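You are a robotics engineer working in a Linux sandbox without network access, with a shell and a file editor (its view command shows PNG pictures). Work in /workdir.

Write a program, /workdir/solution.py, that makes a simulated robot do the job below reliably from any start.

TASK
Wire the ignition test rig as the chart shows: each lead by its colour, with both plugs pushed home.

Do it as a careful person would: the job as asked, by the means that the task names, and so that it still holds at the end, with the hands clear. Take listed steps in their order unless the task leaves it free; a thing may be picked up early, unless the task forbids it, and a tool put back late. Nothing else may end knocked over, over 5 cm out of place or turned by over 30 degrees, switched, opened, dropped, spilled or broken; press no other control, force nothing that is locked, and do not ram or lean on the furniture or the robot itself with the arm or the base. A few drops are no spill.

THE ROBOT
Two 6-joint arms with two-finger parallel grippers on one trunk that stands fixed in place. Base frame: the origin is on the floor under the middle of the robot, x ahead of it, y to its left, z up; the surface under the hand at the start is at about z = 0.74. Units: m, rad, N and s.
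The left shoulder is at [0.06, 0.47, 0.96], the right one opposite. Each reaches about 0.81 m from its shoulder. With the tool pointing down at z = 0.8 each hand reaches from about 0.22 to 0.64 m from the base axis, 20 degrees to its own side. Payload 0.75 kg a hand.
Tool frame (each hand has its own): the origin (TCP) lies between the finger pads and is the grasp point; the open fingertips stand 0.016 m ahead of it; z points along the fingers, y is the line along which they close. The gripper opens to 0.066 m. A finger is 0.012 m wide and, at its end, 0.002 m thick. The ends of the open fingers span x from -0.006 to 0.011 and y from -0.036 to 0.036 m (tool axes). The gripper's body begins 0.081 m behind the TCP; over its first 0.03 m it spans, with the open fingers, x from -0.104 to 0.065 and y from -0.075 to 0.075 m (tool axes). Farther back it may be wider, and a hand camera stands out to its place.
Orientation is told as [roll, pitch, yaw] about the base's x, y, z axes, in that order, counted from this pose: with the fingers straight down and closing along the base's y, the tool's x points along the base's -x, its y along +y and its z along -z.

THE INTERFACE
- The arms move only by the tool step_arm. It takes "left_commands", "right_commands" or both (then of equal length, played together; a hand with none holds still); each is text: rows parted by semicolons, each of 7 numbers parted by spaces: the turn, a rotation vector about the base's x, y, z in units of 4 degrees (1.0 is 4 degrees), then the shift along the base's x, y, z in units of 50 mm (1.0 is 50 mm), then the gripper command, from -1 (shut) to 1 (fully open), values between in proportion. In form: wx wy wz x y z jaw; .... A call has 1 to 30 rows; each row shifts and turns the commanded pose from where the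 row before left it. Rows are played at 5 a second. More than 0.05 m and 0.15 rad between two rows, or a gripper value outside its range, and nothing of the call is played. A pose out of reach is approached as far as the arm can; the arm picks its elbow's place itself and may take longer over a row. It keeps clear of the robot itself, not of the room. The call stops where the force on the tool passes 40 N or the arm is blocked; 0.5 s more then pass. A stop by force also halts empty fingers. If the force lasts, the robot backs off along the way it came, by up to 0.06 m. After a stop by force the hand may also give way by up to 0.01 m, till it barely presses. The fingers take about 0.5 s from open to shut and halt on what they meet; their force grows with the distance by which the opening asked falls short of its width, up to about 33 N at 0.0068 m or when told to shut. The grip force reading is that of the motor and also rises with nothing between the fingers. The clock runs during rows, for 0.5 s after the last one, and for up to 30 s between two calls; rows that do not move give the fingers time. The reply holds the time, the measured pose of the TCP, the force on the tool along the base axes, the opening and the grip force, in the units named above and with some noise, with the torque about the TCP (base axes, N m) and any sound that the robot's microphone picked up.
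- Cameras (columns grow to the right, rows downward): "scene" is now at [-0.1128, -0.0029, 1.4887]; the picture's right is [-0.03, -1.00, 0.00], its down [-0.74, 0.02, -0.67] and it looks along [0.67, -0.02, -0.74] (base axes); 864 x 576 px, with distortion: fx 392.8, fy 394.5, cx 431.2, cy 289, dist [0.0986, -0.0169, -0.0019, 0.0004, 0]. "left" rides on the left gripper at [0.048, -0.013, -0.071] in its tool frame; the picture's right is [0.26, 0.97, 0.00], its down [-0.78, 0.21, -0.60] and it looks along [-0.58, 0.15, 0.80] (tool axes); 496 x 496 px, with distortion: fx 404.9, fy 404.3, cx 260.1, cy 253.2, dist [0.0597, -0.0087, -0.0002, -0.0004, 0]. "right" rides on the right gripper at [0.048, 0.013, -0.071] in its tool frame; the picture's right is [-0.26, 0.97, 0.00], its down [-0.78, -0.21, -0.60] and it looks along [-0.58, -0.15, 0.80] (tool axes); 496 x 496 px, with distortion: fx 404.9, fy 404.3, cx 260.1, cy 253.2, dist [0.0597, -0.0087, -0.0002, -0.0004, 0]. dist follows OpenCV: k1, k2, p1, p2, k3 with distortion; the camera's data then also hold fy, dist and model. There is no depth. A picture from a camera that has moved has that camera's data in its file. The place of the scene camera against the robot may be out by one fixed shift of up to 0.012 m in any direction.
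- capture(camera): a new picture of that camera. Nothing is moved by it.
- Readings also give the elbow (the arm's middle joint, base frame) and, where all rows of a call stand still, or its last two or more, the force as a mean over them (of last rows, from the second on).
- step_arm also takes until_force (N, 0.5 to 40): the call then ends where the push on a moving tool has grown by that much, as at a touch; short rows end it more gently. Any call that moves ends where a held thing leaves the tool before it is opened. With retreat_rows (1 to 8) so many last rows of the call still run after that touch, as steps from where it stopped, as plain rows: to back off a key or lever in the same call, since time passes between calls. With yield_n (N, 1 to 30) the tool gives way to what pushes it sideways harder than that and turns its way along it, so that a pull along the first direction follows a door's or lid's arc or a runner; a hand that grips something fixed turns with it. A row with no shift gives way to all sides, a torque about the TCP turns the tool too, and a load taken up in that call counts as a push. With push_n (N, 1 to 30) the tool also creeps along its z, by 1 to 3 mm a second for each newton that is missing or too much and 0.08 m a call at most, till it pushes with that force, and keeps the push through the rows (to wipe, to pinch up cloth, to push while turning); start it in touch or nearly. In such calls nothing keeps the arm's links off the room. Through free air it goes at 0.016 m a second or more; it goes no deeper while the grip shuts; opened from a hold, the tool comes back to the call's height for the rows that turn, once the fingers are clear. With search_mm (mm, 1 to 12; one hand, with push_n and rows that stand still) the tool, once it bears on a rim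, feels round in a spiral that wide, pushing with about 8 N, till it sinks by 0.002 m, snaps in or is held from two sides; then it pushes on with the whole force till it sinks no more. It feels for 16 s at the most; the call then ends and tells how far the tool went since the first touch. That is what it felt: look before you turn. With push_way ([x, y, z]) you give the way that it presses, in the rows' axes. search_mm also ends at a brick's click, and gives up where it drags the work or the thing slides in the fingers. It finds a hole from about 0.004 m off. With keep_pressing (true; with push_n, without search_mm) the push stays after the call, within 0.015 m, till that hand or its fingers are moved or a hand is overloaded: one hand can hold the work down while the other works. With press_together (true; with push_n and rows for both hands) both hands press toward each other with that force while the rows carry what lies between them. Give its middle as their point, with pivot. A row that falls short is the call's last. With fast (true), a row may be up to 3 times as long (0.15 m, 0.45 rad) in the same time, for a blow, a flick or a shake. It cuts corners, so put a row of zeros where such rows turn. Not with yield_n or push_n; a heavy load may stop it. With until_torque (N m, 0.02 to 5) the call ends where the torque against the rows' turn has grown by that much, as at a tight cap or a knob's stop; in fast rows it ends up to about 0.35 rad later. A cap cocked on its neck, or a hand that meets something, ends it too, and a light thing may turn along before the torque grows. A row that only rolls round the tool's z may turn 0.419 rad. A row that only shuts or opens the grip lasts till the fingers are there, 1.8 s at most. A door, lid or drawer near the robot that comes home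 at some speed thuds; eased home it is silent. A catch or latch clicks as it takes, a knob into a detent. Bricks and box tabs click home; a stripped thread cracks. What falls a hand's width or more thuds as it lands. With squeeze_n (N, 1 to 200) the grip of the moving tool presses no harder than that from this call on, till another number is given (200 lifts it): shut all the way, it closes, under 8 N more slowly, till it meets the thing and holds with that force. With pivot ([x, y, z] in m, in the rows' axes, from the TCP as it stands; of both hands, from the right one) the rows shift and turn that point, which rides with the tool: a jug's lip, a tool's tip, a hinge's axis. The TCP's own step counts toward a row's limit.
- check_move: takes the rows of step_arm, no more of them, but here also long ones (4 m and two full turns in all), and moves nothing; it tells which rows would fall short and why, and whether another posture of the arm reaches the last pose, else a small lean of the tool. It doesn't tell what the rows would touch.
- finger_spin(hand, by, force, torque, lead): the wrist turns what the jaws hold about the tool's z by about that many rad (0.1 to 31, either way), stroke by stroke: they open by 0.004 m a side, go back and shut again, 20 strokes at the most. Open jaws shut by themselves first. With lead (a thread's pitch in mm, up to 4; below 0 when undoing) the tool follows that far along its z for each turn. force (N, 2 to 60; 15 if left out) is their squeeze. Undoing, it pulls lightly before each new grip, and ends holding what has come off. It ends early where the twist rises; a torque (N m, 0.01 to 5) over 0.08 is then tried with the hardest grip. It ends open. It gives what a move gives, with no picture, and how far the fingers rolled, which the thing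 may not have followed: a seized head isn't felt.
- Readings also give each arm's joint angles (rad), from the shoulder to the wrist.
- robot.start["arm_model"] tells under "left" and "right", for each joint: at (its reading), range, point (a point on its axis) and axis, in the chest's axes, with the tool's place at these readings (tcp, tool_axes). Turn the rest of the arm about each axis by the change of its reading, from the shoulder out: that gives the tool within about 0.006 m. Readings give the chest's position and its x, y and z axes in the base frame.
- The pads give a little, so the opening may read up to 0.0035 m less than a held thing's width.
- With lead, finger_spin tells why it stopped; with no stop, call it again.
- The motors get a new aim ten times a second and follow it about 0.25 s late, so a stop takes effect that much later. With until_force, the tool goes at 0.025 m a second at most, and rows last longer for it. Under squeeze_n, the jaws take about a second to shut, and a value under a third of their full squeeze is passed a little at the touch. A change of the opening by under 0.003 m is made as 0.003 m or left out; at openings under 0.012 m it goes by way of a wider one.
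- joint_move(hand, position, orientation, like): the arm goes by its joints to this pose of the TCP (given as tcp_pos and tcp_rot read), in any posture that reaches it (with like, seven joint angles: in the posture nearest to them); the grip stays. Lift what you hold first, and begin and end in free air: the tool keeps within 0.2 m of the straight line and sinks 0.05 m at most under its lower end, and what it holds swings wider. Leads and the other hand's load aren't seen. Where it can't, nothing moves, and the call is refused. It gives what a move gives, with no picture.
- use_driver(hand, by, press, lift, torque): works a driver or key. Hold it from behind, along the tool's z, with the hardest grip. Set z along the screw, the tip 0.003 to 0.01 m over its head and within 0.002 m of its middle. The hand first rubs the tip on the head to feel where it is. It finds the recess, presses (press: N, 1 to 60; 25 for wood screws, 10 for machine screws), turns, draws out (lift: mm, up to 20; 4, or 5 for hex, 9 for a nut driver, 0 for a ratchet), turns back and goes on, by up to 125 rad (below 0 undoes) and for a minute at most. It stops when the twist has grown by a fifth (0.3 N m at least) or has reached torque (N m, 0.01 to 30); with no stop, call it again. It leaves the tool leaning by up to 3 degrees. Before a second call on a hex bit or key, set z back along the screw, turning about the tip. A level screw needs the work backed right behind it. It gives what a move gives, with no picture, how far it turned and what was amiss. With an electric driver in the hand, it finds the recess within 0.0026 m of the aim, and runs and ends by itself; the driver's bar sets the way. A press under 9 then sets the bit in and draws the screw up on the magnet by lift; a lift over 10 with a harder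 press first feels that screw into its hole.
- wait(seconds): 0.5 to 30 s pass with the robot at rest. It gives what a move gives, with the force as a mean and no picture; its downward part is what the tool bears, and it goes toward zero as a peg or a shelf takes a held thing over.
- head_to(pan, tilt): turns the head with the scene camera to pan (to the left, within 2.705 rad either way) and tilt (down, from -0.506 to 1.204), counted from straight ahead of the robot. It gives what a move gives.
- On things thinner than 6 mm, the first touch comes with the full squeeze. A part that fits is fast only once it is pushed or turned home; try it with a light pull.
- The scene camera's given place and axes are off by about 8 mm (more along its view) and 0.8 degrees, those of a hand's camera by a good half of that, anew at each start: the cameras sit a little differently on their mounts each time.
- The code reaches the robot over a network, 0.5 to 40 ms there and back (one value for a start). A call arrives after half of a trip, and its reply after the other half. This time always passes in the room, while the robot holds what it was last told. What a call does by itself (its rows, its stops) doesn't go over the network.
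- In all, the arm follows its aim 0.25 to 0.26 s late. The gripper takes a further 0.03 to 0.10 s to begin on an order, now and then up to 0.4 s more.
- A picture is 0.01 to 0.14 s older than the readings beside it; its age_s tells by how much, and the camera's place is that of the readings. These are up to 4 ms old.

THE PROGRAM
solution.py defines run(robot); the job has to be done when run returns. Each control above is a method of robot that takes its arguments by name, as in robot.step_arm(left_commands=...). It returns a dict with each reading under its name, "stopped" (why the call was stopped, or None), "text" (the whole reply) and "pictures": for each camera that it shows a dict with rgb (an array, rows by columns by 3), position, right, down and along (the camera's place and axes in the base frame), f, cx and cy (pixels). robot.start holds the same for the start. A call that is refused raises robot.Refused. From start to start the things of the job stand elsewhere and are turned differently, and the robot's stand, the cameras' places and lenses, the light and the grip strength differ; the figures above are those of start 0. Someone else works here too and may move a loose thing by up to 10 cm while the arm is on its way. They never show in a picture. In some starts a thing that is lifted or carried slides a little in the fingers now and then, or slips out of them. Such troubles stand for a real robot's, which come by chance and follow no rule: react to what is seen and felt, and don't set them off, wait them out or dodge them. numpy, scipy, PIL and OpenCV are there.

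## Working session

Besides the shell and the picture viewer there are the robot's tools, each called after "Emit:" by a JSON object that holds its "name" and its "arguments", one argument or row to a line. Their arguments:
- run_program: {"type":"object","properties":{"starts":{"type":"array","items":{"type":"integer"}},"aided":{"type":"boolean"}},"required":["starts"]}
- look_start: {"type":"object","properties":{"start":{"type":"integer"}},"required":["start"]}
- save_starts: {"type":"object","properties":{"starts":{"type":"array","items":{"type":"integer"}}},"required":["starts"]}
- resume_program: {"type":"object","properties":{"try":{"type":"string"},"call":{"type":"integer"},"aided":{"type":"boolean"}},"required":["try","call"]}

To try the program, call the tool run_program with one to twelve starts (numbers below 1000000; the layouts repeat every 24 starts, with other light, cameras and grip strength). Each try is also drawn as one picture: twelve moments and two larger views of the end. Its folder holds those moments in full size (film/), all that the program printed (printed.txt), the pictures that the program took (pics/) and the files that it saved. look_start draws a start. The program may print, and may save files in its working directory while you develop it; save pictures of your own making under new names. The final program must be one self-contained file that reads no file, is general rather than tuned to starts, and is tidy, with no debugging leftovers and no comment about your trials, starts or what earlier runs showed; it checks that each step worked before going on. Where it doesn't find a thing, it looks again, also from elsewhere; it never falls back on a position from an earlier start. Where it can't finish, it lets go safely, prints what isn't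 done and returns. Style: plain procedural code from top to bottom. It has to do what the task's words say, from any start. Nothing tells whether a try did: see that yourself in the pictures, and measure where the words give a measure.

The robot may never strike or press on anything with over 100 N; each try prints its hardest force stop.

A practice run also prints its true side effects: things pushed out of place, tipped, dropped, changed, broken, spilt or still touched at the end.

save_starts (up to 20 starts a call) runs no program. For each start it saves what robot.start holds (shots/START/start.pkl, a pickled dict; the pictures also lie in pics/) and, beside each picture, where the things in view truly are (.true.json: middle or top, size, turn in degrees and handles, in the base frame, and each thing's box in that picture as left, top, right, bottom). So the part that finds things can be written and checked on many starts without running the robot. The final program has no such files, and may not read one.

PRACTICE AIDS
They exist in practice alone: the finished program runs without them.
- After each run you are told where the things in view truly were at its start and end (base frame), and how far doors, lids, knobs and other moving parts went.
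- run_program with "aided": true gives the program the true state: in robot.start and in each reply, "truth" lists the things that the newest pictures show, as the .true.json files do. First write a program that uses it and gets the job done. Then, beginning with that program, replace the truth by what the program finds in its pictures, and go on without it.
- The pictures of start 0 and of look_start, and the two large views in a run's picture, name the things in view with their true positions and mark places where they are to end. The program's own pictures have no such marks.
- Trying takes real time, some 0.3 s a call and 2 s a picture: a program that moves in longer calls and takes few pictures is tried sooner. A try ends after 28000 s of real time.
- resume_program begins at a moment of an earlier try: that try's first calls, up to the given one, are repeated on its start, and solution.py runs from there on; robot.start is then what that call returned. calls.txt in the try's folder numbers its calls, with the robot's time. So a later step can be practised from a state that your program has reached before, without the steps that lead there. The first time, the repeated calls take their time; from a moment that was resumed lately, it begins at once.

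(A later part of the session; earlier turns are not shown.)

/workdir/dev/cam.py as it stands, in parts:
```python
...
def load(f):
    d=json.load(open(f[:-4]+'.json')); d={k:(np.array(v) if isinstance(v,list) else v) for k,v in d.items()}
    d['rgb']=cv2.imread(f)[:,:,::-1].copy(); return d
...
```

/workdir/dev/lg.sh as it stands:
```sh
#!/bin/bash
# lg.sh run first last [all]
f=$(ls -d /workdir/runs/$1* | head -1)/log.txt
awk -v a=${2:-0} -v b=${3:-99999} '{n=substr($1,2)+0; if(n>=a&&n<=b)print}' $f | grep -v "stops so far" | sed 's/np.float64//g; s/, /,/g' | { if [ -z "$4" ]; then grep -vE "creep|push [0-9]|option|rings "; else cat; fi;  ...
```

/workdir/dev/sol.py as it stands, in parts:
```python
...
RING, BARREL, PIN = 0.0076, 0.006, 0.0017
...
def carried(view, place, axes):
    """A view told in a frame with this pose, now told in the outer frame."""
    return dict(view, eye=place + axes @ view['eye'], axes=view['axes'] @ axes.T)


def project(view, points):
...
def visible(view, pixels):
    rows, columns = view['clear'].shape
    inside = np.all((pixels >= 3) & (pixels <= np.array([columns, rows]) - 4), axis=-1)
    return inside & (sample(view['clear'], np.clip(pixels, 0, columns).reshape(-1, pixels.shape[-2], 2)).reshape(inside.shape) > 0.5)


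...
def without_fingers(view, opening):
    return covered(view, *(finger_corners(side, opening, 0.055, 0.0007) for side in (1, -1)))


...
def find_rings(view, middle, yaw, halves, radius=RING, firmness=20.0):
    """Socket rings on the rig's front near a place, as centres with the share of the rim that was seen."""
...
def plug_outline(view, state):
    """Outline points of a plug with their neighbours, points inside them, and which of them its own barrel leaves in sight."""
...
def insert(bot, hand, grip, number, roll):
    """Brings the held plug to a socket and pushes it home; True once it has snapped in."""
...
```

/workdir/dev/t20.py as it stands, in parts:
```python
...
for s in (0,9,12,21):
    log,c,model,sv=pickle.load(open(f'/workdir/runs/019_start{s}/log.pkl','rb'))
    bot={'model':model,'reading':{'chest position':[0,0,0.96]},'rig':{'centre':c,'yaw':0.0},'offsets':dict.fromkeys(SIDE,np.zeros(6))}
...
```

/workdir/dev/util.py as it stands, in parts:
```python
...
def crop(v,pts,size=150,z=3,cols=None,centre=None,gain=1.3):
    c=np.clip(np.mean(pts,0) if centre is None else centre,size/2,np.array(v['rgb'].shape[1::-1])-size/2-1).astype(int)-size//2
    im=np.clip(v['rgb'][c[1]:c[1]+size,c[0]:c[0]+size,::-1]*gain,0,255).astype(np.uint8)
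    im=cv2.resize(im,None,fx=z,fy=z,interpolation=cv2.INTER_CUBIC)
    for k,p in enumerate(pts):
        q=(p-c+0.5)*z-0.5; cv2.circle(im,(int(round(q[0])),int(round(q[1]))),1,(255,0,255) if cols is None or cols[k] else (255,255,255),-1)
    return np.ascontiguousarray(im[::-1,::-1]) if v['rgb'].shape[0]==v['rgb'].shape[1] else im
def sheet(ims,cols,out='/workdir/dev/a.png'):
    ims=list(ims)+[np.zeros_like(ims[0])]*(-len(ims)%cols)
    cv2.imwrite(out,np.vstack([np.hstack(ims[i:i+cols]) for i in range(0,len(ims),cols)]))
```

```bash
cd /workdir; dev/lg.sh 020 306 320 all; dev/lg.sh 020 1128 1152 all;  dev/lg.sh 020 1314 1348 all; dev/lg.sh 020 1404 1424 all; dev/lg.sh 020 46 57 all; dev/lg.sh 020 1362 1365 all
```

```text
[306]   held share 0.98 [1.5,0.3,-10.9] [0.01  0.026] expected [0.4,0.0,-12.3] [ 0.    -0.006]
[306]   ring [([0.0,-1.0,-0.4],(0.71))]
[307]   truth-believed [-0.3,3.0,-0.7] yaw 0.0 0.5 tilt 90 1.6 [0.757,0.769]
[311]     creep [-10.1,-2.0,1.4] pressed 0.0
[312]     creep [-7.1,0.5,0.2] pressed 0.0
[313]     creep [-3.0,-0.2,0.5] pressed 1.2
[314]     creep [-2.8,0.1,0.6] pressed 2.4
[315]     creep [-2.4,0.3,0.5] pressed 3.6
[315]   at hole [-2.1,1.4,-0.5] pressed 3.6 q [ 0.8   0.78  1.4  -0.39  0.74  1.17]
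[316]     push 2 [-2.0,1.3,-0.9] [-2.1,1.4,4.9] 0.0106 False
[317]     push 4 [-1.9,1.1,-0.8] [-10.9,-6.4,3.9] 0.0106 False
[318]     push 6 [0.4,0.9,-0.1] [-5.0,1.2,0.3] 0.0106 False
[319]     push 8 [0.7,0.7,-0.1] [-14.0,-7.0,-0.1] 0.0106 False
[320]   pushed 8 depth 0.7 snapped False force 11
[1128]   truth-believed [-5.9,-0.5,0.5] yaw 1.0 -0.1 tilt 91 2.0 [0.757,0.771]
[1132]     creep [-12.6,-0.6,-2.3] pressed 0.0
[1133]     creep [-9.3,-0.7,-0.9] pressed 0.0
[1134]     creep [-4.4,-0.6,0.1] pressed 0.0
[1135]     creep [-2.1,0.4,-0.4] pressed 0.0
[1136]     creep [-0.4,0.4,0.1] pressed 0.0
[1136]   at hole [0.7,0.3,0.1] pressed 0.0 q [ 0.37  0.5   1.95 -0.3   0.41  0.77]
[1137]     push 2 [2.3,0.5,0.5] [-8.1,1.9,3.4] 0.0103 False
[1138]     push 4 [3.9,0.6,0.6] [-8.5,1.2,2.0] 0.0103 False
[1139]     push 6 [5.8,0.6,0.3] [-11.0,2.0,2.8] 0.0103 False
[1140]     push 8 [6.2,0.5,0.3] [-15.8,2.4,1.8] 0.0103 False
[1141]     push 10 [7.0,0.4,0.3] [-17.4,3.5,2.1] 0.0103 False
[1142]     push 12 [7.4,0.3,0.3] [-21.0,3.0,1.3] 0.0103 False
[1143]     push 14 [8.0,0.3,0.3] [-21.7,3.5,0.3] 0.0103 False
[1144]     push 15.5 [8.2,0.1,0.2] [-30.3,6.3,-0.8] 0.0103 False
[1145]     push 17 [8.3,0.0,0.0] [-30.8,4.1,1.2] 0.0103 False
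[1146]     push 18.5 [8.3,-0.1,-0.0] [-24.9,2.2,1.5] 0.0103 False
[1147]     push 20 [8.4,-0.1,-0.0] [-34.5,5.0,-4.0] 0.0103 False
[1148]     push 21.5 [8.5,-0.2,-0.1] [-32.4,4.3,-1.3] 0.0103 False
[1149]     push 23 [8.7,-0.3,0.4] [-33.0,4.0,-2.2] 0.0103 False
[1150]     push 24.5 [9.0,-0.3,0.2] [-36.1,4.1,-3.5] 0.0103 False
[1151]   pushed 24.5 depth 9.0 snapped False force 8
[1152]     push 2 [8.3,0.5,0.6] [-12.4,2.2,3.6] 0.0103 False
[1314]   truth-believed [-6.3,-1.4,1.1] yaw 1.0 -0.5 tilt 90 1.5 [0.755,0.768]
[1318]     creep [-12.6,0.6,-1.8] pressed 0.0
[1319]     creep [-7.9,-0.4,0.2] pressed 0.0
[1320]     creep [-4.4,0.1,-0.8] pressed 0.0
[1321]     creep [-2.4,0.6,-0.3] pressed 0.0
[1322]     creep [-0.5,0.6,-0.5] pressed 0.0
[1322]   at hole [1.2,0.1,-0.1] pressed 0.0 q [ 0.37  0.49  1.96 -0.31  0.4   0.79]
[1323]     push 2 [2.9,0.3,0.0] [-7.1,1.3,3.2] 0.0106 False
[1324]     push 4 [4.3,0.2,0.1] [-8.5,1.9,1.5] 0.0106 False
[1325]     push 6 [4.6,0.1,-0.0] [-13.9,3.2,1.3] 0.0106 False
[1326]     push 8 [6.3,0.4,0.1] [-11.2,2.1,0.2] 0.0106 False
[1327]     push 10 [6.7,0.3,0.1] [-17.0,2.7,-0.8] 0.0106 False
[1328]     push 12 [7.4,0.3,0.4] [-19.8,3.2,-2.2] 0.0106 False
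[1329]     push 14 [8.3,0.3,0.7] [-17.1,0.7,-0.4] 0.0106 False
[1330]     push 15.5 [8.5,0.2,0.6] [-23.6,3.5,-2.2] 0.0106 False
[1331]     push 17 [8.8,0.2,0.6] [-29.5,4.3,0.0] 0.0106 False
[1332]     push 18.5 [8.8,0.2,0.6] [-25.7,1.9,-1.6] 0.0106 False
[1333]     push 20 [10.4,0.1,1.0] [-22.6,2.6,-3.8] 0.0106 False
[1334]     push 21.5 [11.0,0.1,0.9] [-30.7,4.0,-3.0] 0.0106 False
[1335]     push 23 [11.3,0.1,1.0] [-30.3,1.4,-4.6] 0.0106 False
[1336]     push 24.5 [11.5,-0.1,1.1] [-35.8,4.6,-3.2] 0.0106 False
[1337]   pushed 24.5 depth 11.5 snapped False force 2
[1338]     push 2 [11.4,0.5,1.6] [-7.4,2.0,-4.1] 0.0106 False
[1339]     push 4 [11.4,0.5,1.5] [-2.4,0.4,-2.7] 0.0106 False
[1340]     push 6 [11.4,0.4,1.3] [-3.3,-0.1,-2.8] 0.0106 False
[1341]     push 8 [11.5,0.4,1.4] [-7.4,0.6,-3.8] 0.0106 False
[1342]     push 10 [11.6,0.4,1.4] [-13.0,2.0,-5.5] 0.0106 False
[1343]     push 12 [11.7,0.3,1.2] [-15.9,2.2,-3.4] 0.0106 False
[1344]     push 14 [11.6,0.3,1.2] [-16.2,0.2,-3.4] 0.0106 False
[1345]     push 15.5 [11.7,0.3,1.3] [-17.5,2.0,-6.5] 0.0106 False
[1346]     push 17 [13.0,0.3,1.9] [-20.5,2.2,-8.4] 0.0106 True
[1347]     push 18.5 [13.0,0.2,2.0] [-23.3,2.4,-7.3] 0.0106 True
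[1348]   pushed 18.5 depth 13.0 snapped True force 4
[1404]   truth-believed [-4.4,-0.4,0.6] yaw 0.0 -0.7 tilt 87 -1.7 [0.753,0.77]
[1407]     creep [-10.3,2.5,0.9] pressed 0.0
[1408]     creep [-6.3,-0.1,-0.2] pressed 0.0
[1409]     creep [-3.5,0.4,0.6] pressed 0.0
[1410]     creep [-2.2,-0.2,-0.1] pressed 0.0
[1411]     creep [-0.2,-0.1,-0.6] pressed 0.0
[1411]   at hole [0.9,0.8,0.1] pressed 0.0 q [ 0.59  0.58  1.8  -0.49  0.51  1.16]
[1412]     push 2 [1.0,0.8,-0.1] [-10.1,4.6,5.8] 0.0103 False
[1413]     push 4 [3.1,0.9,0.4] [-5.5,0.8,0.9] 0.0103 False
[1414]     push 6 [4.9,0.9,0.4] [-10.6,5.0,-0.5] 0.0103 False
[1415]     push 8 [6.1,0.9,0.2] [-15.8,5.9,1.0] 0.0103 False
[1416]     push 10 [6.6,0.8,0.2] [-17.3,6.3,0.6] 0.0103 False
[1417]     push 12 [7.1,0.7,0.1] [-17.5,2.4,0.6] 0.0103 False
[1418]     push 14 [7.8,0.7,0.1] [-17.7,3.7,0.9] 0.0103 False
[1419]     push 15.5 [8.1,0.6,0.1] [-24.7,6.4,0.6] 0.0103 False
[1420]     push 17 [10.5,0.9,1.3] [-22.1,4.2,-2.3] 0.0099 False
[1421]     push 18.5 [12.0,0.9,1.4] [-26.9,6.5,-2.3] 0.0099 True
[1422]     push 20 [12.1,0.8,1.2] [-30.5,7.5,-0.5] 0.0099 True
[1423]   pushed 20 depth 12.1 snapped True force 2
[46]   plug black score 0.69 share 0.87 [389.1,-117.3,744.6] [0.087 0.058] from [389.1,-116.5,744.9]
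[47]     creep [-0.0,2.9,21.0] pressed 0.0
[48]     creep [1.3,2.5,16.8] pressed 0.0
[49]     creep [1.8,3.1,13.6] pressed 0.0
[50]     creep [0.8,1.5,10.3] pressed 0.0
[51]     creep [0.9,1.0,6.0] pressed 0.0
[52]     creep [0.1,-0.0,3.3] pressed 0.0
[53]     creep [-0.2,-0.1,1.0] pressed 1.5
[54]     creep [-0.0,0.0,1.0] pressed 2.9
[55]     creep [-0.0,0.2,0.9] pressed 4.4
[57]   shut 0.0103 touched True lowest 739.3 seen [389.1,-117.3,744.6] grasp [389.7,-120.0,745.7] roll 0
[1362]   plug green score 0.87 share 0.72 [415.5,182.3,745.9] [-0.863 -0.   ] from [419.0,179.3,740.8]
[1363]     creep [4.0,-4.4,13.2] pressed 3.5
[1365]   shut 0.0 touched True lowest 750.0 seen [415.5,182.3,745.9] grasp [419.5,178.4,757.9] roll -0.1
```

```bash
cd /workdir; cat > dev/vv.py <<'E'
import sys,pickle,glob; sys.path.insert(0,'/workdir/dev')
import sol; from sol import *
from util import *
# vv.py run tag cols size zoom call...
run,tag,cols,size,z=sys.argv[1],sys.argv[2],int(sys.argv[3]),int(sys.argv[4]),float(sys.argv[5])
fs=sorted(glob.glob(f'/workdir/runs/{run}*/v*_{tag}_*.pkl'),key=lambda f:int(f.split('_')[-1][:-4]))
calls=[int(c) for c in sys.argv[6:]]
ims=[];last=None
for f in fs:
    n=int(f.split('/v')[-1][:4])
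    if (calls and n not in calls) or n==last: continue
    last=n
    v,s=pickle.load(open(f,'rb')); v['rgb']=v['rgb'].astype(np.float32); v['clear']=v['clear'].astype(np.float32)
    P,I,sh=plug_outline(v,s); px=project(v,P[0])
    g=200/np.percentile(v['rgb'],97)
    im=crop(v,px,size,z,cols=sh&visible(v,px),gain=g*1.2); cv2.putText(im,str(n),(4,14),0,0.5,(0,255,255),1); ims.append(im)
sheet(ims,cols)
E
python3 dev/vv.py 020 held 4 190 2.4 64 77 173 187 217 306 321 1127
```

```text
(no output)
```

View /workdir/dev/a.png

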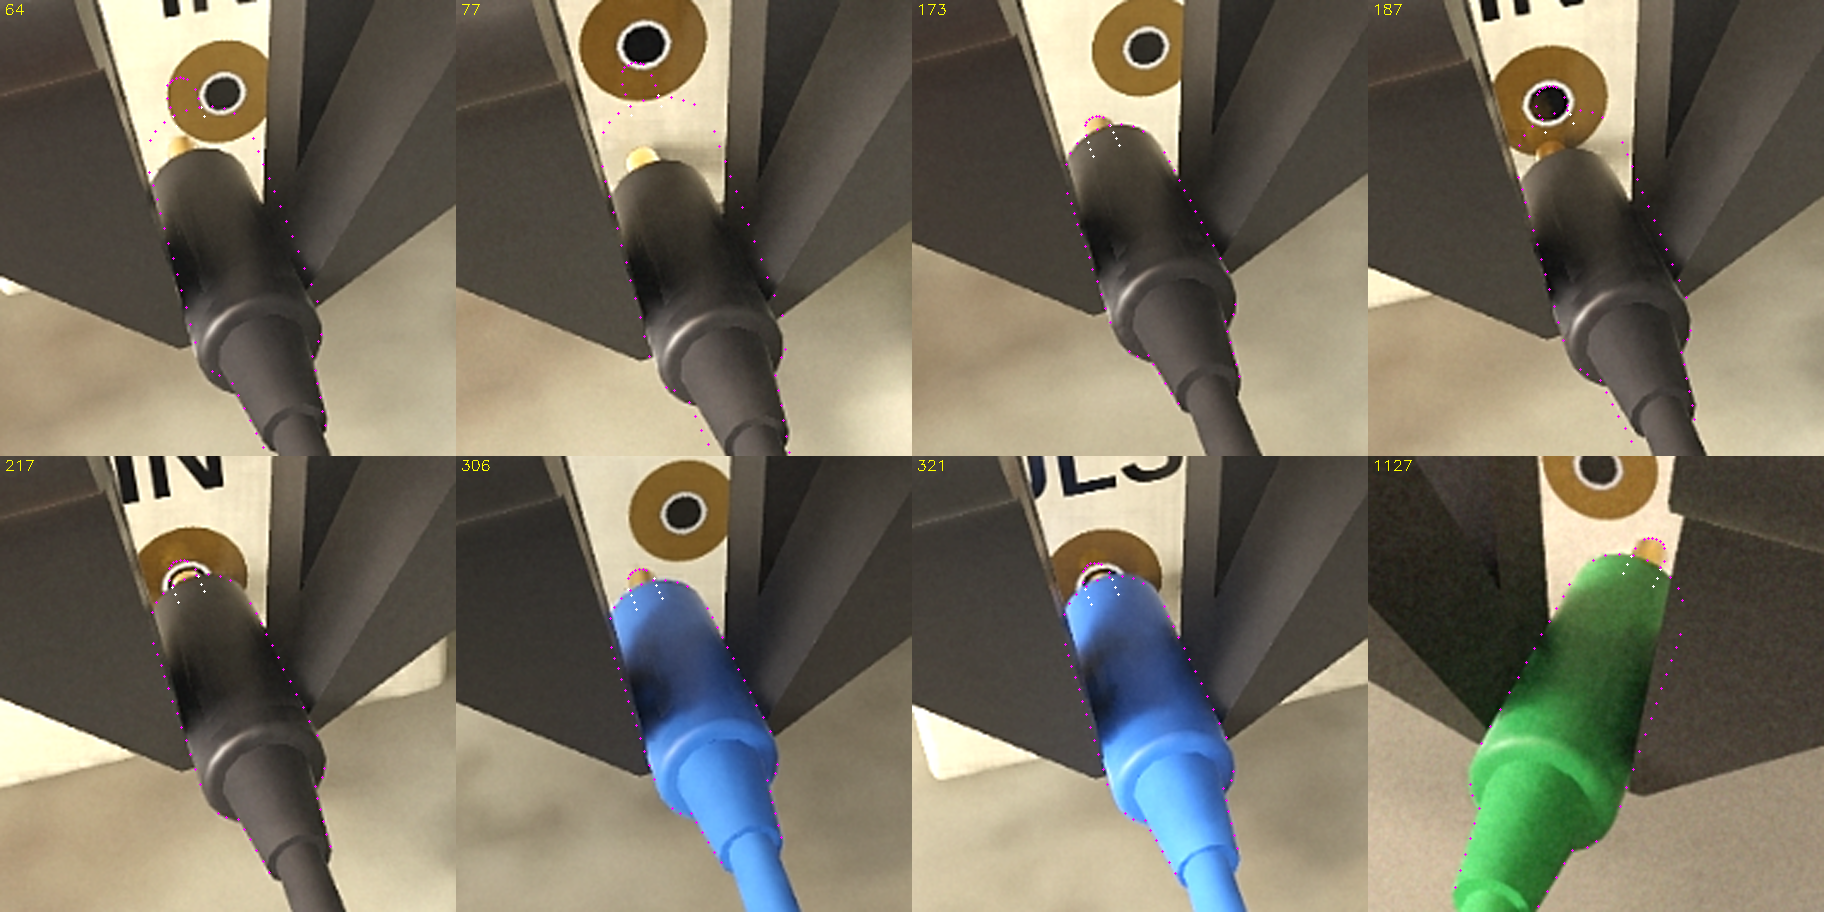

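```bash
cd /workdir; cat > dev/t21.py <<'E'
import sys,pickle,time; sys.path.insert(0,'/workdir/dev')
import sol; from sol import *
from util import *
ims=[]
for s,ks in ((0,(1,2,5,9)),(21,(2,3))):
    log,c,model,sv=pickle.load(open(f'/workdir/runs/019_start{s}/log.pkl','rb'))
    for k in ks:
        h,v,(p,A),q,slack,tg=log[k]
        v=dict(v,rgb=v['rgb'].astype(np.float32),clear=np.ones((496,496),np.float32))
        tv=without_fingers(carried(v,-p@A,A.T),0.066); v=carried(tv,p,A)
        m=v['eye']+v['axes'][2]*(c[0]-v['eye'][0])/v['axes'][2][0]; m[2]=c[2]
        for r,x in find_rings(v,m,0,(0.15,0.04))[:2]:
            a=np.linspace(0,6.28,32); px=project(v,r+RING*np.c_[0*a,np.cos(a),np.sin(a)])
            im=crop(v,px,60,5,gain=1.5); cv2.putText(im,'%.2f'%x,(4,14),0,0.5,(0,0,255),1); ims.append(im)
sheet(ims,6)
E
python3 dev/t21.py
```

```text
(no output)
```

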